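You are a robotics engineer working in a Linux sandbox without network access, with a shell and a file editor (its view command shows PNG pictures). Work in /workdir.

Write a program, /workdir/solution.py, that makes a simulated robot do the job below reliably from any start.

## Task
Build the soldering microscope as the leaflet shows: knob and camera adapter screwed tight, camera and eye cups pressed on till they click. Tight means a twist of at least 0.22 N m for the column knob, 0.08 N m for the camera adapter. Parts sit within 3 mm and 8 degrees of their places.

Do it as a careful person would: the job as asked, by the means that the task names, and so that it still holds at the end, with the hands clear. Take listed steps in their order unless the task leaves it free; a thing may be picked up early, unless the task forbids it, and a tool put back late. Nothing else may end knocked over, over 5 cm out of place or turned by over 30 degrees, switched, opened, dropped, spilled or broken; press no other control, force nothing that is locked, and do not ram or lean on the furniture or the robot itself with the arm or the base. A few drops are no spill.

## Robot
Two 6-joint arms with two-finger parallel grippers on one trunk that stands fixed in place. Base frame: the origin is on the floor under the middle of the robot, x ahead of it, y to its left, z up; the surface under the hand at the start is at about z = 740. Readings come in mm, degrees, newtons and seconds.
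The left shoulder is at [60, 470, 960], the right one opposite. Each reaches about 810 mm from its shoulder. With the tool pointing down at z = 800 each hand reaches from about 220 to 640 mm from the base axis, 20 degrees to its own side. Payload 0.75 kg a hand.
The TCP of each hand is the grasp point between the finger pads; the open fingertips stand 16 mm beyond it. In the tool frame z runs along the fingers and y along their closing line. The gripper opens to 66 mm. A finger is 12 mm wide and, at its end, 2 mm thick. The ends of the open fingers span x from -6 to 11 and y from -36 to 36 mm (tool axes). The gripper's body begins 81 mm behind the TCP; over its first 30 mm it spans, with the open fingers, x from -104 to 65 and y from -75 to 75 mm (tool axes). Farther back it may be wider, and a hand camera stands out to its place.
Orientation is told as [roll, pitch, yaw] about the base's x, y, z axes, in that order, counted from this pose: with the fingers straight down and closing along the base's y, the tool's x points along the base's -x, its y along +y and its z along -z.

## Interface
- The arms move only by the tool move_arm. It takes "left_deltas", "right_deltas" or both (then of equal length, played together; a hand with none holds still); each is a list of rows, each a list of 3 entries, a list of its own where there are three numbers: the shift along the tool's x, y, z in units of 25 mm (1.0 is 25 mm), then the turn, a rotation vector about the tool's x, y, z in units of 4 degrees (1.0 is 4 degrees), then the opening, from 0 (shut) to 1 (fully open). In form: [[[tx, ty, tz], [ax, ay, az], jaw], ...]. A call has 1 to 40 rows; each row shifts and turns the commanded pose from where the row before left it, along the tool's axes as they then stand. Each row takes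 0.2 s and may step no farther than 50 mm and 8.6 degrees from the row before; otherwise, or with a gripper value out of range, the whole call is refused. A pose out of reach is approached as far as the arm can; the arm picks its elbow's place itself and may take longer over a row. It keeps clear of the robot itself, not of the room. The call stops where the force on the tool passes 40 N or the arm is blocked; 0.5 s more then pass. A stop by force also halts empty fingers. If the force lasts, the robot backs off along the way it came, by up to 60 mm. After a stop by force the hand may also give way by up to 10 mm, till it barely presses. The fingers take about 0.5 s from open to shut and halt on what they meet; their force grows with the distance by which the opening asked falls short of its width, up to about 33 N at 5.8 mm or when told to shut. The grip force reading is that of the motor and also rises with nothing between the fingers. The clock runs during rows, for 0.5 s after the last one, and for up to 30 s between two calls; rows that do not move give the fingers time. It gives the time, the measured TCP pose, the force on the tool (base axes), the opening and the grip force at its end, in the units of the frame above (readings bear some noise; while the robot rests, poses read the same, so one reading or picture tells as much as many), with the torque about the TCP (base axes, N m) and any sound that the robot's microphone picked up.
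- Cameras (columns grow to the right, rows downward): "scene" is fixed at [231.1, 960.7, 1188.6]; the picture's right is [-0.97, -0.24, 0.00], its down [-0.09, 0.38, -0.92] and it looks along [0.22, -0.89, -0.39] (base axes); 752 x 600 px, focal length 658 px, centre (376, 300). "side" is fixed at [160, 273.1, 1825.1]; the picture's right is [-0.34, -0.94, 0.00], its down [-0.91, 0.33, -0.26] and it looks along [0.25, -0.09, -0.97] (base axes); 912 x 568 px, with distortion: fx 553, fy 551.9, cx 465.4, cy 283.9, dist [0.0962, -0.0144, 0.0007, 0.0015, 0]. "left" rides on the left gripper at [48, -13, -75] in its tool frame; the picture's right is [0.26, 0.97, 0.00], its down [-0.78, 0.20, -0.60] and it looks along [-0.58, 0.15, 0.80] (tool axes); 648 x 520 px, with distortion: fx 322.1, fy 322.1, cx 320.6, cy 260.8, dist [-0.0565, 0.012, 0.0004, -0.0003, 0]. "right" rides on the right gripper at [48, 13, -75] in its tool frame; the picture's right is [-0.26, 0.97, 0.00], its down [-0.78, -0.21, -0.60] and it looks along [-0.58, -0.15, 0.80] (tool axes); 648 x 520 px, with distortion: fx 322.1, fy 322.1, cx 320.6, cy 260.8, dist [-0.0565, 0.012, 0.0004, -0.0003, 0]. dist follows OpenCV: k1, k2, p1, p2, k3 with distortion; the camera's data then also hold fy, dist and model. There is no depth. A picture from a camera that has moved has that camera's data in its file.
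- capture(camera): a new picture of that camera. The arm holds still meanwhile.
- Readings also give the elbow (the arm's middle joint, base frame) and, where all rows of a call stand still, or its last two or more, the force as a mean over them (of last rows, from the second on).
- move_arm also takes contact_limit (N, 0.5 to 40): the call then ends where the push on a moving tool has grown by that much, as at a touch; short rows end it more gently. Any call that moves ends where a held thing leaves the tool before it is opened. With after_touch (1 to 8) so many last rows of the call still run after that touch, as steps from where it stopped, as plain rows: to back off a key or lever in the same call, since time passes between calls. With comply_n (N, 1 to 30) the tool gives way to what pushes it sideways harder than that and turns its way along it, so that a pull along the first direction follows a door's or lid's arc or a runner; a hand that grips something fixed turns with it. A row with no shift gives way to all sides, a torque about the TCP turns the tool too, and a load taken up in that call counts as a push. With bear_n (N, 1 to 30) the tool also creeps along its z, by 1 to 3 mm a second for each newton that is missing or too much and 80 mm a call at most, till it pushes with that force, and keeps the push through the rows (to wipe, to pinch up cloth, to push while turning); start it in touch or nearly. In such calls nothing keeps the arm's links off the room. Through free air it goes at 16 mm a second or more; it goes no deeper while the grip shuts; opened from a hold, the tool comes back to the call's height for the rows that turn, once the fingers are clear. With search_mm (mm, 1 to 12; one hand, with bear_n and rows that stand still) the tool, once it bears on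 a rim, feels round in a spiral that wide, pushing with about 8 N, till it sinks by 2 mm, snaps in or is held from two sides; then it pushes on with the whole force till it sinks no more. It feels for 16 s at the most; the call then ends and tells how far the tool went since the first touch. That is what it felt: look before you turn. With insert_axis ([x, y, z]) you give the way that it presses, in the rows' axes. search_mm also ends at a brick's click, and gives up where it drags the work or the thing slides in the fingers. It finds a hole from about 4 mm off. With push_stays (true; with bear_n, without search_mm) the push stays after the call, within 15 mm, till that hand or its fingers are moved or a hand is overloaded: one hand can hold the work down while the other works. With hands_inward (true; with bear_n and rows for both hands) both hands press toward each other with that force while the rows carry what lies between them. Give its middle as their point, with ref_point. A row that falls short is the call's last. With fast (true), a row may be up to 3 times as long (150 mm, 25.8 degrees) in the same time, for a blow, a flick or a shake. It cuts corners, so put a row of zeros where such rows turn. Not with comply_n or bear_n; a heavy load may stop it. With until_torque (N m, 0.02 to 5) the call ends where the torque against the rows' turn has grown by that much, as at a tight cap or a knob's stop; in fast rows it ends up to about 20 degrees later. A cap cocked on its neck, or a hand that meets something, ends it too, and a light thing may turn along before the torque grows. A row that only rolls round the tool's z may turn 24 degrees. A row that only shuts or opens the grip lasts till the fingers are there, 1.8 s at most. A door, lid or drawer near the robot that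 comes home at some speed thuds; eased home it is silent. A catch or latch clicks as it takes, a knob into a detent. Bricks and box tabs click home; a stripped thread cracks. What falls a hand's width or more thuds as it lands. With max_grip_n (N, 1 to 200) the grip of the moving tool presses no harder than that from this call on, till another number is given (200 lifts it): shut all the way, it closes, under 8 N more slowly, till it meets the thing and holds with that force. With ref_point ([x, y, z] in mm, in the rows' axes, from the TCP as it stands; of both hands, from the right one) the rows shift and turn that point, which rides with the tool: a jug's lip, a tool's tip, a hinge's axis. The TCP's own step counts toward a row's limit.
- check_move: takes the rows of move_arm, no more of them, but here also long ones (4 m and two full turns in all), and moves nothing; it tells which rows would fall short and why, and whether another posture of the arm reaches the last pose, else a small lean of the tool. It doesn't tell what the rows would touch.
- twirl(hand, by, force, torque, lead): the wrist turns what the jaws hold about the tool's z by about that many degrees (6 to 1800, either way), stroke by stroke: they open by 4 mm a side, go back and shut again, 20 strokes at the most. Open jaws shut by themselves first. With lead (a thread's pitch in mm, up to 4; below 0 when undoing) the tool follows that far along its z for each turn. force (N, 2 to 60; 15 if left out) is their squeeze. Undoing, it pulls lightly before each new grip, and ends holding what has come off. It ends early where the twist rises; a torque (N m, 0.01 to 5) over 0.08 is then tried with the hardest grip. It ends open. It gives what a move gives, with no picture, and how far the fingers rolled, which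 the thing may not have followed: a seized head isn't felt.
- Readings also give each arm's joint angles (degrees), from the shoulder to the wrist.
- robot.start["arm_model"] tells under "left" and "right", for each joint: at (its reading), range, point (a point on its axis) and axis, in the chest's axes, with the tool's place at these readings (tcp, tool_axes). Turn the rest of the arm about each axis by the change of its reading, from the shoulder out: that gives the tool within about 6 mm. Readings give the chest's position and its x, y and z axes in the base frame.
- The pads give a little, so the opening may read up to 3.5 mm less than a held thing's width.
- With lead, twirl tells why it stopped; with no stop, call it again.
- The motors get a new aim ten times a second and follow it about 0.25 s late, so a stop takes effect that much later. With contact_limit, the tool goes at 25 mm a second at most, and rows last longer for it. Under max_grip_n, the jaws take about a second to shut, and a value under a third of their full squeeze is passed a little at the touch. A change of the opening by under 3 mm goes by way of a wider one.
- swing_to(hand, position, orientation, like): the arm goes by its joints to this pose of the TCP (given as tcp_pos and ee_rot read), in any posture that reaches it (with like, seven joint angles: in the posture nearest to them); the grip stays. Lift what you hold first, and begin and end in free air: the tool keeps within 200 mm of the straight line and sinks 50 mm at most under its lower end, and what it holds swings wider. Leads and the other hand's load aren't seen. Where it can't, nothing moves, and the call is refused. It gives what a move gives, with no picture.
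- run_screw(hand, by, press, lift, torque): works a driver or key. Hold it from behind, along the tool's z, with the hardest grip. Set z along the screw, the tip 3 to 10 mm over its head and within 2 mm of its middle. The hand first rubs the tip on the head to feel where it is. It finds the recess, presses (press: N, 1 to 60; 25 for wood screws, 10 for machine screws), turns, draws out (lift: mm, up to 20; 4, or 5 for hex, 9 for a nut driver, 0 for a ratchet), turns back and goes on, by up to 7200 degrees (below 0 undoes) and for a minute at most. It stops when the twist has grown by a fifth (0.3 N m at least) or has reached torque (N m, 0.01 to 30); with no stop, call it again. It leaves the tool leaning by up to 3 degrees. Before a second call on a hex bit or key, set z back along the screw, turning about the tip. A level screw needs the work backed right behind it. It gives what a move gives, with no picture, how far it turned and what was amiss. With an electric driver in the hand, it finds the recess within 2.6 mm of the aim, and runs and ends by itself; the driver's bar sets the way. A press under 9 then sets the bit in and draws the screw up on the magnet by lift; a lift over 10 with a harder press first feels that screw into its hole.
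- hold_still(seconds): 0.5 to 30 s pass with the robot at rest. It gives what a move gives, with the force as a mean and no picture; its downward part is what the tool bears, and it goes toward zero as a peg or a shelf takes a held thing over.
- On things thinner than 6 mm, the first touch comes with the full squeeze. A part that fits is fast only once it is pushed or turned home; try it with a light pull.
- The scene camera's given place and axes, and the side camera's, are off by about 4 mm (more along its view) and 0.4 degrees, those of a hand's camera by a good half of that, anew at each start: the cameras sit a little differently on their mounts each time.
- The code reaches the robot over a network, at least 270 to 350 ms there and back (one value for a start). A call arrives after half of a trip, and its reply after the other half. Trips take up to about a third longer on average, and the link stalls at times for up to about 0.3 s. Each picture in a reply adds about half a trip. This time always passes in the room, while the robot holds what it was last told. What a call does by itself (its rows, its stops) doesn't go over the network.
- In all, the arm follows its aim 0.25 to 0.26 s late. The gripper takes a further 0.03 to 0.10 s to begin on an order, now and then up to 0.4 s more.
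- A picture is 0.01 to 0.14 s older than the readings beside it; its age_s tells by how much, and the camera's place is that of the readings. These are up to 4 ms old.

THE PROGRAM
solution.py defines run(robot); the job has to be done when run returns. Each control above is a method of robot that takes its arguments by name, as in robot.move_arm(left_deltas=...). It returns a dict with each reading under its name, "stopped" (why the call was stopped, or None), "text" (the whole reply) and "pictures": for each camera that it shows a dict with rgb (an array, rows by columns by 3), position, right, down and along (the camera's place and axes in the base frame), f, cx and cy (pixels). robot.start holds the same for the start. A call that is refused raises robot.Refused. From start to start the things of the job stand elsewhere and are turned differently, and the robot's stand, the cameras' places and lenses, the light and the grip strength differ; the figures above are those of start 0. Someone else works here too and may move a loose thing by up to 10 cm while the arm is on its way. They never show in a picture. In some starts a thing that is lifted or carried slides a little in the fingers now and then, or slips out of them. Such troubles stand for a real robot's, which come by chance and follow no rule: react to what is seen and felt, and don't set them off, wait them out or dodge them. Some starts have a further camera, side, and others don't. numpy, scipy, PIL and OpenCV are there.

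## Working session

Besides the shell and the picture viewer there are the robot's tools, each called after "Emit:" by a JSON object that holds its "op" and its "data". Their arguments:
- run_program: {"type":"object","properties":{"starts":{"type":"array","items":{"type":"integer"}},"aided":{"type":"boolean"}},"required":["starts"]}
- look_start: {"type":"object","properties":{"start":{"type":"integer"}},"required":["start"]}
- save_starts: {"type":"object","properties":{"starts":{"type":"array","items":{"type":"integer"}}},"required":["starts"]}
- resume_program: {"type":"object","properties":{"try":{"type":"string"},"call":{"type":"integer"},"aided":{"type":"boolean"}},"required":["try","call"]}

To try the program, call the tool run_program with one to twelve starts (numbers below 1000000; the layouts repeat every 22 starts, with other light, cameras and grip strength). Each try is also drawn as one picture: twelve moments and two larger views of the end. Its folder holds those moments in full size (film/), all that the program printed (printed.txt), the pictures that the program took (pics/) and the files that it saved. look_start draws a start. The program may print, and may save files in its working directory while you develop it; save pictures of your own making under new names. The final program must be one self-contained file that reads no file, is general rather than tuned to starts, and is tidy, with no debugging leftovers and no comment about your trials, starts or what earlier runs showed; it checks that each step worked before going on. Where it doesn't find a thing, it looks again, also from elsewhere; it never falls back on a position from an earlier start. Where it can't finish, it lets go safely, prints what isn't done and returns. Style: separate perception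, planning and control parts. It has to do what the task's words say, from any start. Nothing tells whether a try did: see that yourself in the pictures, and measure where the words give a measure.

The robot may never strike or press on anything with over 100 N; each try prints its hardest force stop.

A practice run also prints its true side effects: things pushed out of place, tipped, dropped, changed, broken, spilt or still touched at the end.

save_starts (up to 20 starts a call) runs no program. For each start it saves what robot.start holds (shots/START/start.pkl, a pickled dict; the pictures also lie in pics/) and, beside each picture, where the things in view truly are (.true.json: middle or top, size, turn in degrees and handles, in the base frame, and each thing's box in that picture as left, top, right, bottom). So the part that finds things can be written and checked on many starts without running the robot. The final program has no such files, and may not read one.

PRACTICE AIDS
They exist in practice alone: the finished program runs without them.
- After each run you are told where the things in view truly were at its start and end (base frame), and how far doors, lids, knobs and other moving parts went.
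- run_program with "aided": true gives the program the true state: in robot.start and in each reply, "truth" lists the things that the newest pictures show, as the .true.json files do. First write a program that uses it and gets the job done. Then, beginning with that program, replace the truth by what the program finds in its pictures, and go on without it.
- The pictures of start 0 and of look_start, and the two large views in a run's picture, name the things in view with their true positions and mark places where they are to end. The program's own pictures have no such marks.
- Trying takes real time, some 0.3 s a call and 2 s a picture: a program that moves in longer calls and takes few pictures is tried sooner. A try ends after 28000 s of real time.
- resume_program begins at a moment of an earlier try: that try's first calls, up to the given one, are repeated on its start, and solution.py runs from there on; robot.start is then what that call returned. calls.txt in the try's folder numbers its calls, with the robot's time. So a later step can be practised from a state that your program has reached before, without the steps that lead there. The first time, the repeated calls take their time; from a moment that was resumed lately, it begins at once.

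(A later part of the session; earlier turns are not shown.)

```bash
cd /workdir && cat src/c_vision.py
```

```text
# ======================================================================================
# Perception: pictures, edges and pose fitting
# ======================================================================================


def sample(image, uv):
    """Bilinear values of an image at pixel places of any shape."""
    flat = np.asarray(uv, np.float32).reshape(-1, 2)
    padded = np.concatenate([flat, np.zeros((-len(flat) % 256, 2), np.float32)]).reshape(-1, 256, 2)
    values = cv2.remap(image, padded, None, cv2.INTER_LINEAR, borderMode=cv2.BORDER_REPLICATE)
    return values.reshape(-1, *image.shape[2:])[:len(flat)].reshape(uv.shape[:-1] + image.shape[2:]).astype(np.float32)


class View:
    """A picture with its lens, its camera's pose and the convex bodies that block its sight."""

    def __init__(self, picture):
        self.image = np.ascontiguousarray(picture["rgb"], np.uint8)
        self.focal = np.array([picture["f"], picture.get("fy") or picture["f"]], float)
        self.centre = np.array([picture["cx"], picture["cy"]], float)
        self.dist = np.array(picture["dist"] if picture.get("dist") is not None else np.zeros(5), float)
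        u, _, vt = np.linalg.svd(np.array([picture["right"], picture["down"], picture["along"]], float).T)
        self.pose = pose(picture["position"], u @ vt)
        self.size = np.array(self.image.shape[1::-1])
        self.cov = spread(4.0, 0.4)
        self.blockers = []
        self.gain = np.ones(3)

    @property
    def eye(self):
        return self.pose[:3, 3]

    def nudge(self, twist):
        self.pose = nudged(self.pose, twist)

    def project(self, points):
        p = (np.asarray(points, float) - self.eye) @ self.pose[:3, :3]
        flat = np.clip(p[..., :2] / np.maximum(p[..., 2:], 1.0), -2, 2)
        x, y = flat[..., 0], flat[..., 1]
        k1, k2, p1, p2 = self.dist[:4]
        r2 = x * x + y * y
        grow = 1 + k1 * np.minimum(r2, 2.5) + k2 * np.minimum(r2, 2.5) ** 2
        uv = np.stack([x * grow + 2 * p1 * x * y + p2 * (r2 + 2 * x * x),
                       y * grow + p1 * (r2 + 2 * y * y) + 2 * p2 * x * y], -1) * self.focal + self.centre
        return np.where(p[..., 2:] > 10, uv, -1e4)

    def rays(self, uv):
        lens = np.array([[self.focal[0], 0, self.centre[0]], [0, self.focal[1], self.centre[1]], [0, 0, 1]])
        flat = cv2.undistortPoints(np.asarray(uv, float).reshape(-1, 1, 2), lens, self.dist).reshape(-1, 2)
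        return unit(np.c_[flat, np.ones(len(flat))]) @ self.pose[:3, :3].T

    def on_level(self, uv, z):
        rays = self.rays(uv)
        return self.eye + rays * ((z - self.eye[2]) / np.minimum(rays[:, 2:], -1e-3))

    def inside(self, uv, margin=4):
        return ((uv > margin) & (uv < self.size - 1 - margin)).all(-1)

    def pixel_size(self, point):
        """Millimetres that a pixel spans at a point."""
        return max(float((point - self.eye) @ self.pose[:3, 2]), 20.0) / self.focal[0]

    def blocked_depth(self, rays):
        """Depth at which each ray enters one of the blocking bodies, given as planes in the camera's frame."""
        depth, rays = np.full(len(rays), np.inf), (rays @ self.pose[:3, :3]).T.astype(np.float32)
        for planes in self.blockers:
            slope = planes[:, :3].astype(np.float32) @ rays + np.float32(1e-9)
            t = -planes[:, 3:].astype(np.float32) / slope
            enter, leave = (t * (slope < 0)).max(0), np.where(slope > 0, t, np.float32(1e9)).min(0)
            depth = np.where((enter < leave) & (enter > 0), np.minimum(depth, enter), depth)
        return depth

    def shade(self, scene, rays):
        """Expected depth, piece, normal and colour along rays; mirrors and the unknown are NaN."""
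        depth, piece, normal = scene.cast(self.eye, rays)
        on_top = np.einsum("ni,ni->n", normal, scene.frames[piece, :3, 2]) > 0.9
        colour = np.where(on_top[:, None], scene.tops[piece], scene.sides[piece])
        colour = colour * (0.64 + 0.36 * np.clip(normal[:, 2:], -0.5, 1)) * self.gain
        colour[piece < 0] = np.nan
        return depth, piece, normal, colour


class Edges:
    """Points on the visible edges of a solid in a view, with the contrast expected across them."""

    def __init__(self, view, solid, others, step=4.0, limit=260):
        sizes = np.linalg.norm(solid.frames[:, :3, 3] - view.eye, axis=1) / view.focal[0]
        piece, place, tangent = solid.outline(view.eye, np.maximum(step * sizes, 1.0))
        points = solid.points_at(piece, place)
        uv = view.project(points)
        keep = np.nonzero(view.inside(uv))[0]
        piece, place, points, uv = piece[keep], place[keep], points[keep], uv[keep]
        contour = ~solid.is_box[piece] & (tangent[keep, 2] == 1)
        tangent = np.einsum("nij,nj->ni", solid.frames[piece, :3, :3], tangent[keep])
        sight = points - view.eye
        depth = np.linalg.norm(sight, axis=1)
        across = np.cross(unit(sight), tangent)
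        clear = np.linalg.norm(across, axis=1) > 0.2
        across = unit(across)
        pixel = (depth / view.focal[0])[:, None]
        behind = pose(0.8 * unit(solid.frames[:, :3, 3].mean(0) - view.eye))
        scene = Solid.union([solid, Solid.union(others).placed(behind)])
        rays = unit(np.concatenate([sight + across * pixel * k for k in (-0.1, 0.1, -1.6, 1.6)]))
        hit, which, normal, colour = (a.reshape(4, len(points), *a.shape[1:]) for a in view.shade(scene, rays))
        own = (which[:2] >= 0) & (which[:2] < len(solid)) & (hit[:2] < depth + 4 * np.sqrt(pixel[:, 0]))
        jump = np.abs(np.minimum(hit[0], 1e5) - np.minimum(hit[1], 1e5)) > 1.5
        crease = np.einsum("ni,ni->n", normal[0], normal[1]) < 0.8
        painted = np.nan_to_num(np.abs(colour[0] - colour[1]).sum(1)) > 30
        painted |= np.isnan(colour[0, :, 0]) != np.isnan(colour[1, :, 0])
        in_sight = (hit[:2] > depth - 1.2) | (contour & (which[:2] == piece))
        clear &= own.any(0) & in_sight.all(0) & (jump | crease | painted)
        clear &= hit[2:].min(0) > depth - 25
        for k in (-3.0, 3.0):
            clear &= view.blocked_depth(unit(sight + across * pixel * k)) > depth + 1.0
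        contrast = colour[3] - colour[2]
        clear &= ~(np.linalg.norm(contrast, axis=1) < 7)
        keep = np.nonzero(clear)[0]
        keep = keep[np.unique(np.round(uv[keep] / 1.5), axis=0, return_index=True)[1]]
        keep = np.sort(keep)[np.linspace(0, len(keep) - 1, min(limit, len(keep))).astype(int)]
        self.piece, self.place = piece[keep], place[keep]
        self.set_points(view, points[keep], tangent[keep], across[keep], np.nan_to_num(contrast[keep]))

    def set_points(self, view, points, tangent, across, contrast):
        self.points, self.uv, self.contrast = points, view.project(points), contrast
        self.sure = np.linalg.norm(contrast, axis=1) > 55
        self.normal = unit(view.project(points + 0.2 * tangent) - self.uv)[:, ::-1] * [1, -1]
        self.normal *= np.sign((self.normal * (view.project(points + 0.2 * across) - self.uv)).sum(1))[:, None]

    def __len__(self):
        return len(self.points)

    def response(self, gradient):
        """How well gradients (points, places, colour) answer to the expected contrast."""
        length = np.linalg.norm(gradient, axis=2)
        along = np.einsum("npc,nc->np", gradient, unit(self.contrast))
        return np.where(self.sure[:, None], np.maximum(1.5 * along - 0.5 * length, 0), 0.8 * length)

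    def match(self, view, reach):
        """Offset (pixels) along each normal of the best edge in reach, its weight, and its brighter side."""
        steps = np.arange(-math.ceil(reach) - 2, math.ceil(reach) + 2.1, 0.5)
        line = self.uv[:, None] + self.normal[:, None] * steps[:, None]
        run = (self.normal[:, ::-1] * [1, -1])[:, None]
        profile = sum(sample(view.image, line + k * run) for k in (-1, 0, 1)) / 3
        gradient = profile[:, 3:] - profile[:, :-3]
        steps = (steps[3:] + steps[:-3]) / 2
        response = self.response(gradient)
        middle = response[:, 1:-1]
        peak = (middle >= response[:, :-2]) & (middle > response[:, 2:])
        strength = middle / (middle + 14.0)
        score = peak * strength ** 2 * np.exp(-0.5 * (steps[1:-1] / reach) ** 2)
        rows, best = np.arange(len(self)), score.argmax(1)
        before, top, after = (response[rows, best + k] for k in range(3))
        offset = steps[best + 1] + 0.25 * (before - after) / np.minimum(before - 2 * top + after, -1e-6)
        weight = np.where((score[rows, best] > 0) & (top > 5), strength[rows, best], 0.0)
        return offset, weight, np.sign(gradient[rows, best + 1].sum(1))

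    def best_shift(self, view, reach, rolls=(0.0,)):
        """Score, shift of the picture (pixels) and roll about the edges' middle that match best."""
        step = max(1.0, reach / 14)
        image = cv2.GaussianBlur(view.image, (0, 0), 0.6 * step)
        axis = np.arange(-reach, reach + 0.1, step)
        shifts = np.stack(np.meshgrid(axis, axis), -1).reshape(-1, 2)
        middle, best = self.uv.mean(0), (-1.0, shifts[0], 0.0)
        for roll in rolls:
            turn = rot_z(roll)[:2, :2]
            places = ((self.uv - middle) @ turn.T + middle)[:, None] + shifts
            across = (self.normal @ turn.T * step)[:, None]
            response = self.response(sample(image, places + across) - sample(image, places - across))
            score = (response / (response + 35.0) * view.inside(places, 1)).mean(0)
            score *= 1 - 0.12 * (shifts ** 2).sum(1) / reach ** 2
            best = max(best, (score.max(), shifts[score.argmax()], roll), key=lambda entry: entry[0])
        return best

    def gradient(self, view):
        """Change of each point's place across its edge (pixels) with its place in space."""
        moved = view.project(self.points[:, None] + 0.05 * np.eye(3))
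        return np.einsum("nkc,nc->nk", moved - self.uv[:, None], self.normal) / 0.05


def twist_rows(gradient, points, origin):
    """Change of the edges' places with a twist about origin."""
    return np.c_[gradient, np.radians(np.cross(points - origin, gradient))]


class JoinedEdges(Edges):
    """An even choice of points from several sets of edges."""

    def __init__(self, sets, limit=220):
        total = sum(len(edges) for edges in sets)
        keep = np.linspace(0, total - 1, min(limit, total)).astype(int)
        for name in ("points", "uv", "normal", "contrast", "sure"):
            setattr(self, name, np.concatenate([getattr(edges, name) for edges in sets])[keep])


class FingerEdges(Edges):
    """The straight contours of the hand's own fingers, for a view whose pose is in the tool frame."""

    def __init__(self, view, opening):
        lines = ((TIP_FRONT, TIP_BACK, np.linspace(0.2, 0.8, 8)), (TIP_BACK, BACK_EDGE, np.linspace(0.04, 1, 30)),
                 (TIP_FRONT, FRONT_EDGE, np.linspace(0.05, 0.9, 24)))
        points = both_fingers(np.concatenate([a + np.outer(run, b - a) for a, b, run in lines]), opening)
        tangent = both_fingers(np.concatenate([np.tile(unit(b - a), (len(run), 1)) for a, b, run in lines]), 0)
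        inside = both_fingers(np.tile([4.0, 2.0, 5.0], (len(points) // 2, 1)), opening)
        self.set_points(view, points, tangent, unit(points - inside), np.full(points.shape, 100.0))


def robust_step(rows, offsets, weights, scales, information, pull):
    """Least squares that discounts far offsets, with a prior given as information and its pull."""
    step = np.zeros(len(pull))
    for share in (1.0, 0.7, 0.5):
        weighted = rows * (weights / (1 + ((offsets - rows @ step) / (share * scales)) ** 2) ** 2)[:, None]
        total = information + rows.T @ weighted
        step = np.linalg.solve(total, pull + weighted.T @ offsets)
    return step, total


def fit_mount(hand, sights):
    """Pose of a hand's camera in the tool frame, from (view, opening) pairs that show its fingers."""
    mount, information = nominal_mount(hand), np.linalg.inv(spread(2.5, 0.25))
    for reach in (0, 12, 8, 5, 3, 2, 2):
        blocks = []
        for view, opening in sights:
            kept, view.pose = view.pose, mount
            edges = FingerEdges(view, opening)
            if reach:
                offset, weight, _ = edges.match(view, reach)
            else:
                offset, weight = edges.normal @ edges.best_shift(view, 26)[1], 0.01
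            rows = -twist_rows(edges.gradient(view), edges.points, view.eye)
            blocks.append((rows, offset, weight * view.inside(edges.uv)))
            view.pose = kept
        pull = information @ twist_between(mount, nominal_mount(hand))
        rows, offsets, weights = (np.concatenate(column) for column in zip(*blocks))
        mount = nudged(mount, robust_step(rows, offsets, weights, reach or 60, information, pull)[0])
    return mount


class Fit:
    """Adjusts cameras and uncertain things till the things' edges lie on those of the pictures.

    A carried thing rides with the first view's camera, and a seated thing with what bears it.
    """

    def __init__(self, views, things, world, carried=None):
        self.views, self.things, self.world, self.carried = views, things, world, carried
        self.movers = [m for m in list(views) + list(things) if m.cov is not None]
        count = 6 * len(self.movers)
        self.prior, self.moved = np.eye(count + len(views)) / 0.2 ** 2, np.zeros(count + len(views))
        for mover in self.movers:
            self.prior[self.slot(mover), self.slot(mover)] = np.linalg.inv(mover.cov)
        self.cov = np.linalg.inv(self.prior)
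        self.tallies = []

    def slot(self, mover):
        index = 6 * self.movers.index(mover)
        return slice(index, index + 6)

    def cov_of(self, mover):
        return self.cov[self.slot(mover), self.slot(mover)]

    def sightings(self):
        """For each thing in each view: its edges and their change with the unknowns."""
        found = []
        for thing in self.things:
            solid, others = thing.solid, self.world.solids(without=[thing])
            for view in self.views:
                if view.inside(view.project(apply(thing.pose, thing.kind.skin[::5]))).any():
                    edges = Edges(view, solid, others)
                    if len(edges) > 8:
                        gradient, rows = edges.gradient(view), np.zeros((len(edges), len(self.moved)))
                        if view.cov is not None:
                            rows[:, self.slot(view)] = -twist_rows(gradient, edges.points, view.eye)
                        if thing is self.carried:
                            rows[:, self.slot(self.views[0])] += twist_rows(gradient, edges.points, self.views[0].eye)
                        for mover in thing.stack:
                            if mover in self.movers:
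                                rows[:, self.slot(mover)] = twist_rows(gradient, edges.points, mover.middle)
                        found.append((view, thing, edges, rows))
        return found

    def doubt(self, rows):
        """How far (pixels) edges may lie from where they are expected."""
        return 3.5 * math.sqrt(np.einsum("ni,ij,nj->n", rows, self.cov, rows).mean())

    def solve(self, blocks):
        rows, offsets, weights, scales = (np.concatenate([np.broadcast_to(b[k], b[0].shape[:1 + (k == 0)]) for b in blocks])
                                          for k in range(4))
        step, information = robust_step(rows, offsets, weights, scales, self.prior, -self.prior @ self.moved)
        self.cov = np.linalg.inv(information)
        self.moved[:6 * len(self.movers)] += step[:6 * len(self.movers)]
        for mover in reversed(self.movers):
            before = mover.pose
            mover.nudge(step[self.slot(mover)])
            if self.carried is not None and mover is self.views[0]:
                self.carried.pose = mover.pose @ inverse(before) @ self.carried.pose
        return step

    def shift_roughly(self, groups):
        """Moves each group of sightings of one view as a whole to where it matches best."""
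        blocks = []
        for group in groups:
            view, rows = group[0][0], np.concatenate([entry[3] for entry in group])
            reach = min(self.doubt(rows), 60.0)
            if reach > 4:
                rolls = np.arange(-6, 6.1, 2) if reach > 25 and group[0][1].cov is None else (0.0,)
                chosen = JoinedEdges([entry[2] for entry in group])
                _, shift, roll = chosen.best_shift(view, reach, rolls)
                edges = JoinedEdges([entry[2] for entry in group], len(rows))
                motion = (edges.uv - chosen.uv.mean(0)) @ (rot_z(roll)[:2, :2].T - np.eye(2)) + shift
                blocks.append((rows, (edges.normal * motion).sum(1), 4 / len(rows) / max(1.5, reach / 12) ** 2, 1e3))
        if blocks:
            self.solve(blocks)
        return bool(blocks)

    def run(self, rough=True):
        found = self.sightings()
        if rough:
            groups = [[s for s in found if s[0] is view and s[1].cov is None] for view in self.views]
            if self.shift_roughly([group for group in groups if group]):
                found = self.sightings()
            if self.shift_roughly([[s] for s in found if s[1].cov is not None]):
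                found = self.sightings()
        reaches = {(view, thing): min(self.doubt(rows) + 1, 12.0) for view, thing, _, rows in found}
        for round_ in range(7):
            if not found:
                break
            blocks = []
            for view, thing, edges, rows in found:
                reach = max(reaches.get((view, thing), 2.0) * 0.65 ** round_, 2.0)
                offset, weight, brighter = edges.match(view, reach)
                rows[:, 6 * len(self.movers) + self.views.index(view)] = -brighter
                noise = math.hypot(0.5, 0.12 / view.pixel_size(thing.middle))
                blocks.append((rows, offset, weight * min(1.0, 70 / len(edges)) / noise ** 2, reach))
            step = self.solve(blocks)
            change = max(np.abs(block[0] @ step).mean() for block in blocks)
            if round_ == 6 or (round_ > 0 and change < 0.35 and max(block[3] for block in blocks) < 3):
                self.judge(found, blocks, step)
                break
            found = self.sightings()
        return self

    def judge(self, found, blocks, step):
        for (view, thing, _, _), (rows, offset, weight, _) in zip(found, blocks):
            close = np.abs(offset - rows @ step) < max(1.0, 0.45 / view.pixel_size(thing.middle))
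            self.tallies.append((view, thing, (close & (weight > 0)).sum(), len(offset)))

    def tally(self, things, views=None):
        """How many edge points of some things were found in some views, and how many were expected."""
        counts = [entry[2:] for entry in self.tallies if entry[1] in things and entry[0] in (views or self.views)]
        return np.sum(counts + [(0, 0)], 0)

    def support(self, thing, views=None):
        """The share of a thing's edge points that were found."""
        found, expected = self.tally([thing], views)
        return found / max(expected, 1)

    def misses(self, thing, views=None, share=0.35):
        """Whether a thing should show well in the views, but does not."""
        found, expected = self.tally([thing], views)
        return expected > 25 and found < share * expected


def best_place(thing, places, cov, views, world):
    """Fits a thing from each of some poses and leaves it at the best; returns the support that it has there."""
    kept, trials = [(view, view.pose) for view in views], []
    for place in places:
        thing.pose, thing.cov = place, cov
        found, expected = Fit(views, [thing], world).run().tally([thing])
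        trials.append((found / (expected + 10), thing.pose))
        for view, where in kept:
            view.pose = where
    support, thing.pose = max(trials, key=lambda trial: trial[0])
    return support


class Hold:
    """A thing between the fingers: its pose in the tool frame as last seen, and as it came to rest there."""

    FIRM, SLIPPED = spread((0.9, 0.4, 0.9), (0.8, 1.5, 0.8)), spread((4, 0.6, 4), (2.5, 5, 2.5))

    def __init__(self, thing, place, contact):
        self.thing, self.place, self.rest, self.contact = thing, place, place, contact

    def ready(self, tool):
        """Readies the thing for a fit in which it has not slipped."""
        self.thing.pose = tool @ self.rest
        self.thing.cov = moved_cov(self.FIRM, tool @ pose(self.contact), self.thing.middle)

    def has_slipped(self, fit, mount):
        """Whether a slide, or a turn about the closing line, explains the views of a fit clearly better."""
        thing, views = self.thing, fit.views
        kept = [(mover, mover.pose, mover.cov) for mover in (thing, *views)]
        found, expected = fit.tally([thing])
        least_support = best = found / (expected + 4) + 0.1
        tool = views[0].pose @ inverse(mount)
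        grip = tool @ pose(self.contact)
        for pivot in (0, 9, -9, 18, -18, 28, -28, 40, -40):
            if best > (0.88 if pivot == 0 else 0.72):
                break
            for view, where, _ in kept[1:]:
                view.pose, view.cov = where, fit.cov_of(view)
            thing.pose = turned_about(tool @ self.place, grip[:3, 3], rot_vec(pivot * grip[:3, 1]))
            thing.cov = moved_cov(self.SLIPPED, grip, thing.middle)
            found, expected = Fit(views, [thing], fit.world, thing).run().tally([thing])
            if found / (expected + 4) > max(best, 0.55):
                best, self.rest = found / (expected + 4), mount @ inverse(views[0].pose) @ thing.pose
        for mover, where, cov in kept:
            mover.pose, mover.cov = where, cov
        if best > least_support:
            note("SLIP", f"{least_support - 0.1:.2f} {best:.2f}", twist_between(self.place @ pose(thing.kind.middle), self.rest @ pose(thing.kind.middle)))
        return best > least_support

    def take_in(self, fit, mount):
        if fit.support(self.thing) > 0.4:
            self.place = mount @ inverse(fit.views[0].pose) @ self.thing.pose


class Calibration:
    """Running estimate of how an arm's true tool pose differs from the one that its motors read.

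    The unknowns: shift and tilt of the arm's foot, an offset for each joint, the sag of four joints under
    the arm's weight, an offset of the tool, and a rest that holds only near the latest picture.
    """

    DEVIATIONS = np.r_[12, 12, 5, 0.15, 0.15, 1.2, 1.2, 1.2, 2.5, 2.5, 2.5, 1, 1, 0.7, 0.7, [0.3] * 3, [0.15] * 3,
                       [0.5] * 3, [0.12] * 3]
    SHIFT, TILT, OFFSET, SAG, TOOL, REST = (slice(a, b) for a, b in ((0, 3), (3, 5), (5, 11), (11, 15), (15, 21), (21, 27)))

    def __init__(self, hand):
        self.hand, self.mount, self.is_mounted = hand, nominal_mount(hand), False
        self.value, self.cov = np.zeros(len(self.DEVIATIONS)), np.diag(self.DEVIATIONS ** 2)
        self.latest = pose()

    def loads(self, q):
        """Gravity's torque on the joints that sag, each as a share of its greatest."""
        T, points, axes = chain(self.hand, q)
        hand, elbow = T[..., :3, :] @ (-10, 0, -115, 1), points[..., 2, :]
        fore = (elbow + points[..., 3, :]) / 2
        levers = np.stack([(hand + fore + elbow) / 3, (hand + fore) / 2, hand, hand], -2) - points[..., 1:5, :]
        return (axes[..., 1:5, 1] * levers[..., 0] - axes[..., 1:5, 0] * levers[..., 1]) / [480, 270, 85, 85]

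    def nearness(self, T):
        gap = twist_between(self.latest, T)
        return math.exp(-(norm(gap[:3]) / 200) ** 2 - (norm(gap[3:]) / 30) ** 2)

    def foot(self):
        root = shoulder(self.hand)
        return shifted(turned_about(pose(), root, rot_vec(np.r_[self.value[self.TILT], 0])), self.value[self.SHIFT])

    def true_joints(self, q):
        q = q + self.value[self.OFFSET]
        q[..., 1:5] += self.value[self.SAG] * self.loads(q)
        return q

    def tool(self, q):
        """True tool pose at the joint readings q."""
        T = self.foot() @ forward(self.hand, self.true_joints(q)) @ nudged(pose(), self.value[self.TOOL])
        return nudged(T, self.value[self.REST] * self.nearness(T))

    def joints(self, T):
        """Joint readings at which the tool truly has the pose T; None if it is out of reach."""
        T = nudged(T, -self.value[self.REST] * self.nearness(T))
        q = joints_for(self.hand, inverse(self.foot()) @ T @ inverse(nudged(pose(), self.value[self.TOOL])))
        if np.isnan(q).any():
            return None
        q[1:5] -= self.value[self.SAG] * self.loads(q)
        return q - self.value[self.OFFSET]

    def rough_joints(self, poses):
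        """The same for many poses, to a degree or so; NaN where they are out of reach."""
        return joints_for(self.hand, inverse(self.foot()) @ poses) - self.value[self.OFFSET]

    def bodies(self, postures):
        """True tool poses, to a millimetre or so, and points on the arm's links, for many postures."""
        tools, joints, axes = chain(self.hand, self.true_joints(postures))
        return self.foot() @ tools, link_skin(joints + self.value[self.SHIFT], axes)

    def place(self, view, q):
        """Gives a picture taken at q its camera's expected pose, and returns how that depends on the unknowns."""
        share, rest = self.nearness(self.tool(q)), self.REST
        self.latest = self.tool(q)
        self.value[rest] *= share
        self.cov[rest] *= share
        self.cov[:, rest] *= share
        self.cov[rest, rest] += np.diag(self.DEVIATIONS[rest] ** 2) * (1.01 - share ** 2)
        T = self.tool(q)
        view.pose = T @ self.mount
        _, points, axes = chain(self.hand, self.true_joints(q))

        def shifts(directions):
            return np.c_[directions, 0 * directions]

        def turns(directions, through):
            return np.c_[np.radians(np.cross(directions, view.eye - through)), directions]

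        joints, own, base = turns(axes, points), T[:3, :3].T, np.eye(3)
        change = np.r_[shifts(base), turns(base[:2], points[0]), joints, joints[1:5] * self.loads(q)[:, None],
                       shifts(own), turns(own, T[:3, 3]), shifts(base), turns(base, T[:3, 3])].T
        view.cov = change @ self.cov @ change.T
        return change

    def learn(self, change, twist, prior, posterior):
        """Takes in that a fit moved the camera by a twist and narrowed its covariance."""
        gain = self.cov @ change.T @ np.linalg.inv(prior)
        self.value += gain @ twist
        self.cov -= gain @ (prior - posterior) @ gain.T
```

```bash
cd /workdir && cat src/d_detect.py; cat dev/rec.py dev/state.py dev/ed.py
```

```text
# ======================================================================================
# Perception: finding the mat and the parts
# ======================================================================================


def is_green(colours):
    r, g, b = np.moveaxis(colours, -1, 0)
    return (g > 1.35 * r) & (g > 1.03 * b) & (g < 1.7 * b) & (g > 45)


def table_grid(spacing, z):
    """Points over the part of the table that the arms can reach: (x, y, 3)."""
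    x, y = np.meshgrid(np.arange(190, 900, spacing), np.arange(-880, 760, spacing), indexing="ij")
    return np.stack([x, y, np.full(x.shape, z)], -1).astype(float)


def find_mat(views):
    """Pose of the mat, and so of the stand on it, from the green in some views; None if there is too little."""
    spacing = 5.0
    grid = table_grid(spacing, TABLE_Z + MAT_TOP)
    votes = np.zeros(grid.shape[:2], np.float32)
    for view in views:
        uv = view.project(grid)
        colours = sample(view.image, uv)
        votes += view.inside(uv) * np.where(is_green(colours), 1.0, -1.0 * (colours.sum(-1) > 300))
    axis = np.arange(-450, 451, spacing)
    around = np.stack(np.meshgrid(axis, axis, indexing="ij"), -1)
    best = (40000 / spacing ** 2, None)
    for yaw in np.arange(-40, 40.1, 2):
        x, y = np.moveaxis(around @ rot_z(yaw)[:2, :2], -1, 0)
        shape = (x > MAT_X[0]) & (x < MAT_X[1]) & (np.abs(y) < MAT_Y) & ~((x > -87) & (x < 131) & (np.abs(y) < 84))
        score = cv2.filter2D(votes, -1, shape.astype(np.float32), borderType=cv2.BORDER_CONSTANT)
        if score.max() > best[0]:
            best = (score.max(), pose(grid.reshape(-1, 3)[score.argmax()] - MAT_TOP * UP, rot_z(yaw)))
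    return best[1]


GROUND, DARK, PALE, BLUISH, YELLOWISH, REDDISH, PURPLISH, ODD = PAINTS = range(8)
PAINT_OF = {GREEN: GROUND, WOOD: GROUND, BROWN: GROUND, BLACK: DARK, GLASS: DARK, NAVY: DARK, WHITE: PALE,
            BLUE: BLUISH, YELLOW: YELLOWISH, BRASS: YELLOWISH, RED: REDDISH}
# Mean and deviation of the logarithms of brightness, of red over green and of red over blue.
SHADES = ((GROUND, (4.76, -0.59, -0.44), (0.24, 0.06, 0.05)), (GROUND, (5.10, 0.03, 0.11), (0.22, 0.03, 0.022)),
          (DARK, (3.98, -0.03, -0.09), (0.25, 0.06, 0.06)), (DARK, (3.40, -0.28, -0.20), (0.40, 0.22, 0.18)),
          (PALE, (5.48, 0.00, 0.00), (0.15, 0.03, 0.025)), (PALE, (4.90, -0.08, -0.04), (0.28, 0.08, 0.06)),
          (BLUISH, (4.40, -0.65, -1.20), (0.45, 0.16, 0.20)), (YELLOWISH, (4.30, 0.00, 0.85), (0.50, 0.25, 0.25)),
          (YELLOWISH, (4.60, 0.27, 1.50), (0.45, 0.14, 0.35)), (REDDISH, (4.40, 0.85, 0.95), (0.40, 0.22, 0.22)),
          (PURPLISH, (4.20, 0.35, -0.40), (0.45, 0.15, 0.15)), (ODD, (4.40, -0.20, -0.10), (1.20, 1.50, 1.50)))


def paint_shares(colours):
    """The probability of each paint (first axis) for each colour."""
    r, g, b = (np.log(channel + 8, dtype=np.float32) for channel in np.moveaxis(colours, -1, 0))
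    features, shares = ((r + g + b) / 3, r - g, r - b), np.zeros((len(PAINTS),) + r.shape, np.float32)
    for paint, means, deviations in SHADES:
        distance = sum(((feature - mean) / deviation) ** 2 for feature, mean, deviation in zip(features, means, deviations))
        shares[paint] += np.exp(-0.5 * np.minimum(distance, 60)) / math.prod(deviations)
    return shares / shares.sum(0)


def paints_hit(solid, piece, normal):
    """The paint that rays met on a solid; that of mirrors is odd."""
    on_top = np.einsum("ni,ni->n", normal, solid.frames[piece, :3, 2]) > 0.9
    tops, sides = (np.array([PAINT_OF.get(tuple(colour), ODD) for colour in colours]) for colours in (solid.tops, solid.sides))
    return np.where(on_top, tops[piece], sides[piece])


class Evidence:
    """What each place of a view says for or against a yet unknown thing of each paint being there.

    Votes lie on a pinhole grid of half the picture's resolution; what is known to be there, on one of a quarter.
    """

    def __init__(self, view, world, without=()):
        self.view, self.focal, self.half = view, view.focal[0] / 2, (view.size * 0.135).astype(int) * 2
        x, y = np.meshgrid(*(np.arange(-half, half) + 0.5 for half in self.half))
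        rays = np.stack([x, y, np.full(x.shape, self.focal)], -1) @ view.pose[:3, :3].T
        uv = view.project(view.eye + rays)
        colours = sample(cv2.GaussianBlur(view.image, (3, 3), 0.7), uv)
        self.rays = unit(rays[::2, ::2] + rays[1::2, 1::2]).astype(np.float32)
        blocked = np.isfinite(view.blocked_depth(self.rays.reshape(-1, 3))).reshape(self.rays.shape[:2])
        blocked = cv2.dilate((blocked | ~view.inside(uv[::2, ::2], 1)).astype(np.uint8), np.ones((3, 3)))
        self.depth = np.where(blocked, 0, np.inf).astype(np.float32)
        x, y, _ = np.moveaxis(apply(inverse(world.mat.pose), view.eye + self.rays * (
            (TABLE_Z - view.eye[2]) / np.minimum(self.rays[..., 2:], -1e-3))), -1, 0)
        on_bench = (x > BENCH_X[0]) & (x < BENCH_X[1]) & (np.abs(y) < BENCH_Y) & (self.depth > 0)
        self.known = np.repeat(~on_bench[None], len(PAINTS), 0)
        self.known[GROUND], self.known[ODD], self.shares = True, False, None
        for thing in world.things():
            if thing is not world.mat and thing not in without:
                self.explain(thing.solid, thing is world.leaflet)
        for solid in world.clutter:
            self.explain(solid)
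        bare = on_bench & np.isinf(self.depth)
        expected = np.where((ground_height(x, y) > 0)[bare, None], GREEN, WOOD)
        gain = np.median(colours[::2, ::2][bare] / expected, 0) if bare.sum() > 300 else view.gain
        self.shares = (paint_shares(colours / gain) * 100).astype(np.uint8)
        self.votes = np.zeros((len(PAINTS), 2 * self.half[1] + 1, 2 * self.half[0]), np.int8)
        self.count_votes(0, len(self.depth))

    def count_votes(self, first, last):
        known = self.known[:, first:last].repeat(2, 1).repeat(2, 2)
        shares = self.shares[:, 2 * first:2 * last].astype(np.float32)
        against = shares * (known * np.float32(0.9) + np.float32(0.35))
        votes = shares * ~known - (against.sum(0) - against)
        votes[ODD] = np.maximum(votes[PALE], 0.45 * votes[DARK])
        self.votes[:, 2 * first:2 * last] = votes

    def explain(self, solid, patterned=False):
        """Takes in that a solid is there: it hides what lies behind it, and its paints say nothing new."""
        centre = solid.frames[:, :3, 3].mean(0)
        radius = (np.linalg.norm(solid.frames[:, :3, 3] - centre, axis=1) + solid.reach).max()
        towards = (centre - self.view.eye).astype(np.float32)
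        near = self.rays @ towards > math.sqrt(max(towards @ towards - radius ** 2, 0))
        if not near.any():
            return
        depth, piece, normal = solid.cast(self.view.eye, self.rays[near].astype(float))
        self.depth[near] = np.minimum(self.depth[near], depth * (self.rays[near] @ self.view.pose[:3, 2]))
        paints, shown = paints_hit(solid, piece, normal), np.zeros(near.shape, np.uint8)
        for paint in PAINTS[DARK:ODD]:
            shown[near] = (patterned | (paints == ODD) | (paints == paint)) & (piece >= 0)
            self.known[paint] |= cv2.dilate(shown, np.ones((3, 3))) > 0
        if self.shares is not None:
            rows = np.nonzero(near.any(1))[0]
            self.count_votes(max(rows[0] - 1, 0), min(rows[-1] + 2, len(near)))

    def cells(self, x, y, z):
        """Cells of the votes for points in the camera's frame; hidden points get a cell without votes, -1."""
        scale = np.float32(self.focal) / np.maximum(z, 1)
        column, row = (np.clip(p * scale + np.float32(half), 0, 2 * half - 1).astype(np.int32) for p, half in zip((x, y), self.half))
        shown = (z < self.depth.take((row >> 1) * int(self.half[0]) + (column >> 1))) & (z > 20)
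        return (row * int(2 * self.half[0]) + column + 1) * shown - 1

    def cells_at(self, points):
        T = inverse(self.view.pose).astype(np.float32)
        return self.cells(*(T[:3, :3] @ points.reshape(-1, 3).T.astype(np.float32) + T[:3, 3:])).reshape(points.shape[:-1])

    def weight(self, points):
        """How much the view counts at some places: it goes with the pixels that a thing there covers."""
        return np.minimum((self.focal * 2 / np.linalg.norm(points - self.view.eye, axis=-1)) ** 2, 2.0)


class Looks:
    """How a kind at rest looks from above: for each direction, visible points, their paints and the area they fill.

    Mirrors that face the ground look like it, and are left out.
    """

    def __init__(self, kind, rest, count=90):
        self.kind, self.rest = kind, rest
        self.turns_matter = not (kind.is_round and abs(rest[2, 2]) > 0.99)
        self.directions = np.array([rot_z(137.5 * k) @ [math.sqrt(1 - z * z), 0, z] for k, z in enumerate(np.linspace(0.99, 0.2, 40))])
        centred = pose(-rest @ kind.middle, rest)
        solid, skin = kind.solid.placed(centred), apply(centred, kind.skin)
        cloud, points, paints, areas = np.c_[np.arange(600) / 600, np.arange(600) * 0.618034 % 1], [], [], []
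        for direction in self.directions:
            axes, eye = swing(UP, direction)[:, :2], direction * 8 * kind.radius
            low, size = (skin @ axes).min(0), np.ptp(skin @ axes, axis=0)
            rays = unit((low + cloud * size) @ axes.T - eye)
            depth, piece, normal = solid.cast(eye, rays)
            paint, reflected = paints_hit(solid, piece, normal), 2 * (normal @ direction) * normal[:, 2] - direction[2]
            hits = np.nonzero((piece >= 0) & ((paint != ODD) | (reflected > -0.1)))[0]
            chosen = hits[np.linspace(0, len(hits) - 1, count).astype(int)]
            points.append((eye + rays[chosen] * depth[chosen, None]).T)
            paints.append(paint[chosen])
            areas.append(size.prod() * len(hits) / len(cloud))
        self.points, self.paints, self.areas = np.array(points, np.float32), np.array(paints), np.array(areas)
        self.feet = skin[np.argsort(skin[:, 2])[:len(skin) // 2:math.ceil(len(skin) / 500)]]

    def facing(self, directions):
        return (directions @ self.directions.T).argmax(-1)


@functools.cache
def looks_of(kind):
    return [Looks(kind, rest) for rest in kind.rests]


class Guess:
    """A kind in one of its rests at a place on the bench; a state is x, y, yaw and the tilt off the mat's edge."""

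    def __init__(self, looks, state, score=0.0, lift=0.0):
        self.looks, self.kind, self.state, self.score, self.lift = looks, looks.kind, np.array(state, float), score, lift
        self.refined, self.age, self.share = False, -1, 0.0
        self.fitted, self.support = None, 1.0

    @property
    def worth(self):
        return self.score * min(max(self.support - 0.3, 0.0) / 0.6, 1.0)

    def placements(self, states):
        """Middles and axes, in the mat's frame, of the thing set down in some states."""
        x, y = self.state[:2]
        beyond = (MAT_X[0] - x, x - MAT_X[1], -MAT_Y - y, y - MAT_Y)
        edge = ((0, -1, 0), (0, 1, 0), (1, 0, 0), (-1, 0, 0))[int(np.argmax(beyond))]
        upright = turns_about(UP, states[:, 2])
        feet = self.looks.feet @ upright.transpose(0, 2, 1)
        astride = np.ptp(ground_height(feet[..., 0] * 1.1 + states[:, :1], feet[..., 1] * 1.1 + states[:, 1:2]), axis=1) > 0
        axes = turns_about(edge, np.clip(states[:, 3], 0, 32) * astride * (max(beyond) > -0.4 * self.kind.radius)) @ upright
        feet = self.looks.feet @ axes.transpose(0, 2, 1)
        floor = ground_height(feet[..., 0] * 0.97 + states[:, :1], feet[..., 1] * 0.97 + states[:, 1:2])
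        return np.c_[states[:, :2], (floor - feet[..., 2]).max(1) + self.lift], axes

    def pose_in(self, mat):
        middles, axes = self.placements(self.state[None])
        return mat @ pose(middles[0], axes[0] @ self.looks.rest) @ pose(-self.kind.middle)

    def rate(self, states, evidence, mat):
        """The area that the thing explains in each state, summed over the views, and the most that it could."""
        looks, (middles, axes) = self.looks, self.placements(states)
        middles, axes = apply(mat, middles), mat[:3, :3] @ axes
        total, most = np.zeros(len(states)), np.zeros(len(states))
        for sight in evidence:
            T, facing = inverse(sight.view.pose), looks.facing(np.einsum("ni,nij->nj", sight.view.eye - middles, axes))
            points = (T[:3, :3] @ axes).astype(np.float32) @ looks.points[facing] + apply(T, middles)[..., None].astype(np.float32)
            cells = sight.cells(*points.transpose(1, 0, 2))
            weight = looks.areas[facing] * sight.weight(middles.mean(0))
            total += weight * sight.votes.take(cells + looks.paints[facing] * sight.votes[0].size).sum(1) / cells.shape[1] / 100
            most += weight * (cells >= 0).mean(1)
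        return total, most

    def refine(self, evidence, mat, wander, first, rounds=7):
        """Searches round the state, at first among `first` states spread by `wander`."""
        random = np.random.default_rng(1)
        wander = np.array(wander, float) * [1, 1, self.looks.turns_matter, 1]
        states = np.r_[self.state[None], self.state + random.uniform(-1, 1, (first, 4)) * wander]
        states[1::3, 2] += 180 * (wander[2] > 0 and self.kind is not LEAFLET)
        steps = np.minimum(wander * 0.6, [25, 25, 12, 7])
        for round_ in range(rounds):
            scores, most = self.rate(states, evidence, mat)
            order = np.argsort(-scores)
            best = states[order[:max(2, 10 - 2 * round_)]]
            states = np.r_[best, best[np.arange(48) % len(best)] + random.normal(size=(48, 4)) * steps * 0.72 ** round_]
        self.state, self.score, self.share, self.refined = best[0], scores[order[0]], scores[order[0]] / (most[order[0]] + 1), True


class Finder:
    """Finds things on the bench in a set of views: the guess that explains most is taken first."""

    CELL, LEVELS, LEAST_SHARE, LEAST_SUPPORT = 5.0, 17, 0.15, 0.5

    def __init__(self, views, world, without=()):
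        self.world, self.mat = world, world.mat.pose
        self.evidence = [Evidence(view, world, without) for view in views]
        self.xs, self.ys = np.arange(BENCH_X[0] - 70, 420, self.CELL), np.arange(-BENCH_Y - 70, BENCH_Y + 70, self.CELL)

    def near(self, place, radius):
        """The views that show something round a place of the bench from close enough."""
        ring = apply(self.mat, np.array([(*place, ground_height(*place) + 15)]) + radius * corners((-1, 0, 1), (-1, 0, 1), (0,)))
        shown = [(sight.weight(ring[4]), sight) for sight in self.evidence if (sight.cells_at(ring) >= 0).any()]
        shown.sort(key=lambda entry: -entry[0])
        return [sight for weight, sight in shown[:12] if weight > 0.15 * shown[0][0]]

    def best_views(self, thing, count):
        points = apply(thing.pose, thing.kind.skin[::7])
        sights = sorted(self.evidence, key=lambda sight: -(sight.cells_at(points) >= 0).mean() ** 2 * sight.weight(thing.middle))
        return [sight.view for sight in sights[:count]]

    def volume(self, levels, columns=None):
        """Summed votes, in tenths, for each paint in the cells over the bench: (x, y, level, paint)."""
        x, y = np.meshgrid(self.xs, self.ys, indexing="ij")
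        columns = np.ones(x.shape, bool) if columns is None else columns
        floor = np.stack([x, y, ground_height(x, y)], -1)[columns]
        points = apply(self.mat, floor[:, None] + np.outer(np.arange(levels) + 0.5, UP * self.CELL)).astype(np.float32)
        summed = np.zeros(points.shape[:2] + (len(PAINTS),), np.float32)
        for sight in self.evidence:
            weight = sight.weight(points[:, 0]).astype(np.float32) / 100
            shown = np.nonzero((sight.cells_at(points[:, [0, -1]]) >= 0).any(1) & (weight > 0.002))[0]
            votes = sight.votes.reshape(len(PAINTS), -1).T.copy()
            summed[shown] += votes.take(sight.cells_at(points[shown]), 0) * weight[shown, None, None]
        votes = np.full(x.shape + summed.shape[1:], -15, np.int8)
        votes[columns] = np.clip(summed * 10, -15, 127)
        return votes

    def accept(self, solid, patterned=False):
        for sight in self.evidence:
            sight.explain(solid, patterned)

    def find_leaflet(self):
        guess, fits = Guess(Looks(LEAFLET, np.eye(3), 300), (380, 0, 0, 0)), []
        for wander in ((130, 420, 45, 0), (40, 40, 30, 0)):
            guess.refine(self.evidence, self.mat, wander, 120, 5)
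        if guess.share > self.LEAST_SHARE:
            for change in ((0, 0, 0, 0), (-15, 0, 8, 0), (-15, 0, -8, 0)):
                leaflet = Thing(LEAFLET, Guess(guess.looks, guess.state + change).pose_in(self.mat), spread((12, 12, 0), (0, 0, 4)))
                fit = Fit(self.best_views(leaflet, 8), [leaflet], self.world).run(rough=False)
                fits.append((fit.support(leaflet), len(fits), leaflet.pose))
            self.world.leaflet.pose = max(fits)[2]
            self.accept(self.world.leaflet.solid, True)

    def find_cloths(self):
        """Wide yellow or purple patches become clutter."""
        votes = self.volume(3)[:, :, 2]
        for paint in (YELLOWISH, PURPLISH):
            patches = cv2.morphologyEx((votes[..., paint] > 0).astype(np.uint8), cv2.MORPH_CLOSE, np.ones((3, 3)))
            count, labels, stats, _ = cv2.connectedComponentsWithStats(cv2.morphologyEx(patches, cv2.MORPH_OPEN, np.ones((3, 3))))
            for label in range(1, count):
                if stats[label, cv2.CC_STAT_AREA] * self.CELL ** 2 > 5000:
                    rows, columns = np.nonzero(labels == label)
                    strips = [(self.xs[rows[rows // 3 == k]], self.ys[columns[rows // 3 == k]]) for k in np.unique(rows // 3)]
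                    boxes = [box((x.min() - 3, x.max() + 3), (y.min() - 3, y.max() + 3), (0, 20), YELLOW) for x, y in strips]
                    self.world.clutter.append(Solid.of(sum(boxes, [])).placed(self.mat))
                    self.accept(self.world.clutter[-1])

    def first_guesses(self, kinds):
        """Places where each kind, in each of its rests, roughly agrees with the votes over the bench."""
        x, y = np.meshgrid(self.xs, self.ys, indexing="ij")
        filled = (self.volume(3)[..., DARK:PURPLISH].max((2, 3)) > 0).astype(np.uint8)
        votes = self.volume(self.LEVELS, cv2.dilate(filled, np.ones((7, 7))) > 0)
        seeds = (cv2.dilate(filled, np.ones((7, 7))) > 0) & (x > BENCH_X[0]) & (x < 350) & (np.abs(y) < BENCH_Y)
        strides = np.array(votes.strides) // votes.itemsize
        origins, guesses = np.argwhere(seeds) @ strides[:2], []
        for looks in itertools.chain(*map(looks_of, kinds)):
            facing = looks.facing(np.array([(0, 0, 1), (0.6, 0, 0.8), (-0.3, 0.52, 0.8), (-0.3, -0.52, 0.8)]))
            points, paints = np.hstack(looks.points[facing, :, ::6]).T, looks.paints[facing, ::6].ravel()
            for lift in (0.0, WASHER_PROPS)[:1 + (looks.kind is WASHER)]:
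                scores, yaws, by_yaw = np.full(x.shape, -1e9, np.float32), np.zeros(x.shape), []
                for yaw in range(0, 360 if looks.turns_matter else 1, 15):
                    cells = np.rint((points @ rot_z(yaw).T + (lift - looks.feet[0, 2]) * UP) / self.CELL - UP / 2).astype(int)
                    cells[:, 2] = np.clip(cells[:, 2], 0, self.LEVELS - 1)
                    found = votes.take((cells @ strides[:3] + paints)[:, None] + origins, mode="clip")
                    by_yaw.append(found.sum(0, dtype=np.int16) / (10 * len(found)))
                scores[seeds], yaws[seeds] = np.max(by_yaw, 0), 15 * np.argmax(by_yaw, 0)
                peaks = (scores > 0.0) & (scores >= cv2.dilate(scores, np.ones((7, 7))))
                guesses += [Guess(looks, (x[i, j], y[i, j], yaws[i, j], 0), (1.5 * scores[i, j] + 0.5) * looks.areas[facing].mean(), lift)
                            for i, j in np.argwhere(peaks)]
        return guesses

    def rate(self, guess, age):
        sights, guess.age = self.near(guess.state[:2], 0.6 * guess.kind.radius), age
        if guess.refined:
            guess.refine(sights, self.mat, (0, 0, 0, 0), 0, 1)
        else:
            guess.refine(sights, self.mat, (7, 7, 15, 25), 70)

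    def fit(self, guess):
        """Fits a guess to the edges in the views that show it best."""
        thing = Thing(guess.kind, guess.pose_in(self.mat), spread((2, 2, 0.7), (3, 3, 5)))
        if is_level(thing, self.mat):
            thing.cov = spread((2, 2, 0.4), (0.5, 0.5, 5))
        guess.support = Fit(self.best_views(thing, 4), [thing], self.world).run(rough=False).support(thing)
        guess.fitted = thing.pose

    def find(self, things):
        """Gives a pose to as many of the things as can be found; returns for each of those its guess."""
        missing, found = list(things), {}
        guesses = self.first_guesses(dict.fromkeys(thing.kind for thing in things))
        while guesses and missing:
            best = max(guesses, key=lambda guess: guess.worth)
            if best.age < len(found):
                self.rate(best, len(found))
            elif best.fitted is None:
                self.fit(best)
            else:
                thing = next(thing for thing in missing if thing.kind is best.kind)
                thing.pose, found[thing] = best.fitted, best
                missing.remove(thing)
                self.accept(thing.solid)
                kinds, covered = {thing.kind for thing in missing}, apply(inverse(self.mat) @ thing.pose, thing.kind.skin)
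                guesses = [g for g in guesses if g.kind in kinds and norm(g.state[:2] - best.state[:2]) > 12
                           and np.abs(covered[:, :2] - g.state[:2]).sum(1).min() > 7]
            if best in guesses and (best.share < self.LEAST_SHARE or best.support < self.LEAST_SUPPORT):
                guesses.remove(best)
        return found
# dev-only: records calls, replays them offline
import pickle,time,glob,json,cv2,numpy as np,os
class Rec:
    current=None
    def __init__(s,robot,base=0): Rec.current=s; s.base=base; s._r=robot; s.start=robot.start; s.Refused=robot.Refused; s.log=[('start',{},s._strip(robot.start),0)]; s.t=0; s.truth=None; s.t0=time.time()
    def _strip(s,r):
        o={k:v for k,v in r.items() if k!='pictures'}
        o['pictures']={c:{**p,'rgb':cv2.imencode('.png',np.asarray(p['rgb']),[cv2.IMWRITE_PNG_COMPRESSION,1])[1]} for c,p in (r.get('pictures') or {}).items()}
        with open('log.pk','ab') as f: pickle.dump((getattr(s,'_last',('start',{})),o),f)
        return None
    def __getattr__(s,n):
        f=getattr(s._r,n)
        def g(**k):
            t=time.time(); r=f(**k); s.t+=time.time()-t; s.truth=r.get('truth') if n=='capture' else s.truth; s._last=(n,k); s.log.append((n,time.time()-t,s._strip(r))); return r
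        return g
def readlog(d,pics=True):
    out=[]
    with open(d+'/log.pk','rb') as f:
        while True:
            try: (n,k),r=pickle.load(f)
            except EOFError: return out
            out.append((n,k,r))
def unpack(r): return {**r,'pictures':{c:{**p,'rgb':cv2.imdecode(p['rgb'],1)} for c,p in r['pictures'].items()}}
class End(BaseException): pass
class Replay:
    class Refused(Exception): pass
    def __init__(s,d,i=0): s.L=readlog(d); s.start=unpack(s.L[0][2]); s.i=i
    def __getattr__(s,n):
        def g(**k):
            j=s.i+1
            if n=='capture':
                while j<len(s.L) and s.L[j][0]!='capture': j+=1
            elif j<len(s.L) and s.L[j][0]=='capture': return unpack([l for l in s.L[:j] if l[0]!='capture'][-1][2])
            if j>=len(s.L): raise End()
            s.i=j; return unpack(s.L[j][2])
        return g
# dev-only: checkpoints of the Workshop for resume_program
import pickle,load as L
import sys,types
def kinds(): return {v.name:v for v in L._ns.values() if isinstance(v,L._ns['Kind'])}
class P(pickle.Pickler):
    def persistent_id(s,o):
        if isinstance(o,L._ns['Kind']): return o.name
        if type(o).__name__ in('Rec','Replay'): return 'robot'
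        if type(o).__name__=='Field': return 'field'
def save(ws,name):
    robot=ws.shop.robot; n=getattr(robot,'base',0)+len(robot.log)-1
    with open(f'state_{name}.pk','wb') as f: P(f).dump(ws)
    open('states.txt','a').write(f'{name} {n}\n')
    import time; open('times.txt','a').write(f'{name} {n} wall {time.time()-robot.t0:.0f} calls {robot.t:.0f} cpu {time.process_time():.0f}\n')
def restore(path,robot):
    K=kinds()
    class U(pickle.Unpickler):
        def persistent_load(s,i): return robot if i=='robot' else None if i=='field' else K[i]
    w=U(open(path,'rb')).load()
    for t in [w.world.mat,w.world.stand,w.world.leaflet]+w.world.parts:
        if 'bearer' not in t.__dict__: t.bearer,t.riders,t.shunned=None,[],[]
    w.world.map_fixtures()
    for s,n in zip(w.steps,L._ns['leaflet_steps']()): s.__dict__.update({k:v for k,v in n.__dict__.items() if k not in('on','thing')})
    return w
def sub(f,a,b,n=1):
    f='/workdir/'+f; s=open(f).read(); assert a in s,(f,a); open(f,'w').write(s.replace(a,b,n))
def cut(f,a,b,new=''):
    f='/workdir/'+f; s=open(f).read(); i=s.index(a); j=s.index(b,i+1) if b else len(s); open(f,'w').write(s[:i]+new+s[j:]); return s[i:j]
```

```bash
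cd /workdir && cat runs/027_start9/times.txt; cat dev/tm.py | head -20; nproc; free -m; df -h /workdir | tail -1; du -sh runs
```

```text
stock 58 wall 226 calls 121 cpu 63
5held 68 wall 268 calls 158 cpu 69
5hover 77 wall 299 calls 185 cpu 72
5done 91 wall 348 calls 231 cpu 75
6held 101 wall 377 calls 257 cpu 79
6hover 111 wall 415 calls 288 cpu 86
6done 121 wall 450 calls 319 cpu 90
7held 131 wall 491 calls 351 cpu 98
7hover 140 wall 529 calls 384 cpu 103
7done 162 wall 624 calls 472 cpu 109
8held 172 wall 663 calls 504 cpu 116
8hover 182 wall 709 calls 540 cpu 125
8done 204 wall 825 calls 644 cpu 137
9held 214 wall 858 calls 673 cpu 142
9hover 224 wall 901 calls 708 cpu 149
9done 232 wall 934 calls 736 cpu 154
10held 244 wall 972 calls 770 cpu 158
10hover 254 wall 1012 calls 803 cpu 164
10done 311 wall 1484 calls 1268 cpu 172
11held 322 wall 1519 calls 1295 cpu 180
11hover 331 wall 1557 calls 1323 cpu 190
11done 342 wall 1605 calls 1364 cpu 196
12held 352 wall 1639 calls 1392 cpu 203
12hover 361 wall 1673 calls 1418 cpu 210
12held 405 wall 2097 calls 1806 cpu 245
12hover 414 wall 2156 calls 1853 cpu 257
12held 458 wall 2529 calls 2190 cpu 293
12hover 468 wall 2602 calls 2251 cpu 306
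from c import *
for d in sys.argv[1:]:
    d='/workdir/runs/'+d; Lg=readlog(d); prev=(0,0,0,0); print(d)
    tt=lambda i:next(x[2]['t'] for x in Lg[i::-1] if 't' in x[2])
    for l in open(d+'/times.txt'):
        n,c,_,w,_,ca,_,cpu=l.split(); c,w,ca,cpu=int(c),int(w),int(ca),int(cpu)
        if not(n.endswith('done') or n=='stock'): continue
        seg=Lg[prev[0]+1:c+1]; pics=sum(x[0]=='capture' for x in seg); rows=sum(len(v) for x in seg for k,v in x[1].items() if 'deltas' in k)
        print(f"{n:8} calls {c-prev[0]:3} pics {pics:3} rows {rows:5} sim {tt(c)-tt(prev[0]):6.0f} wall {w-prev[1]:5} incalls {ca-prev[2]:5} cpu {cpu-prev[3]}"); prev=(c,w,ca,cpu)
2
               total        used        free      shared  buff/cache   available
Mem:            3984         344        3574          13         289        3640
Swap:              0           0           0
/dev/vda        252G  3.8G   78G   5% /
2.2G	runs
```

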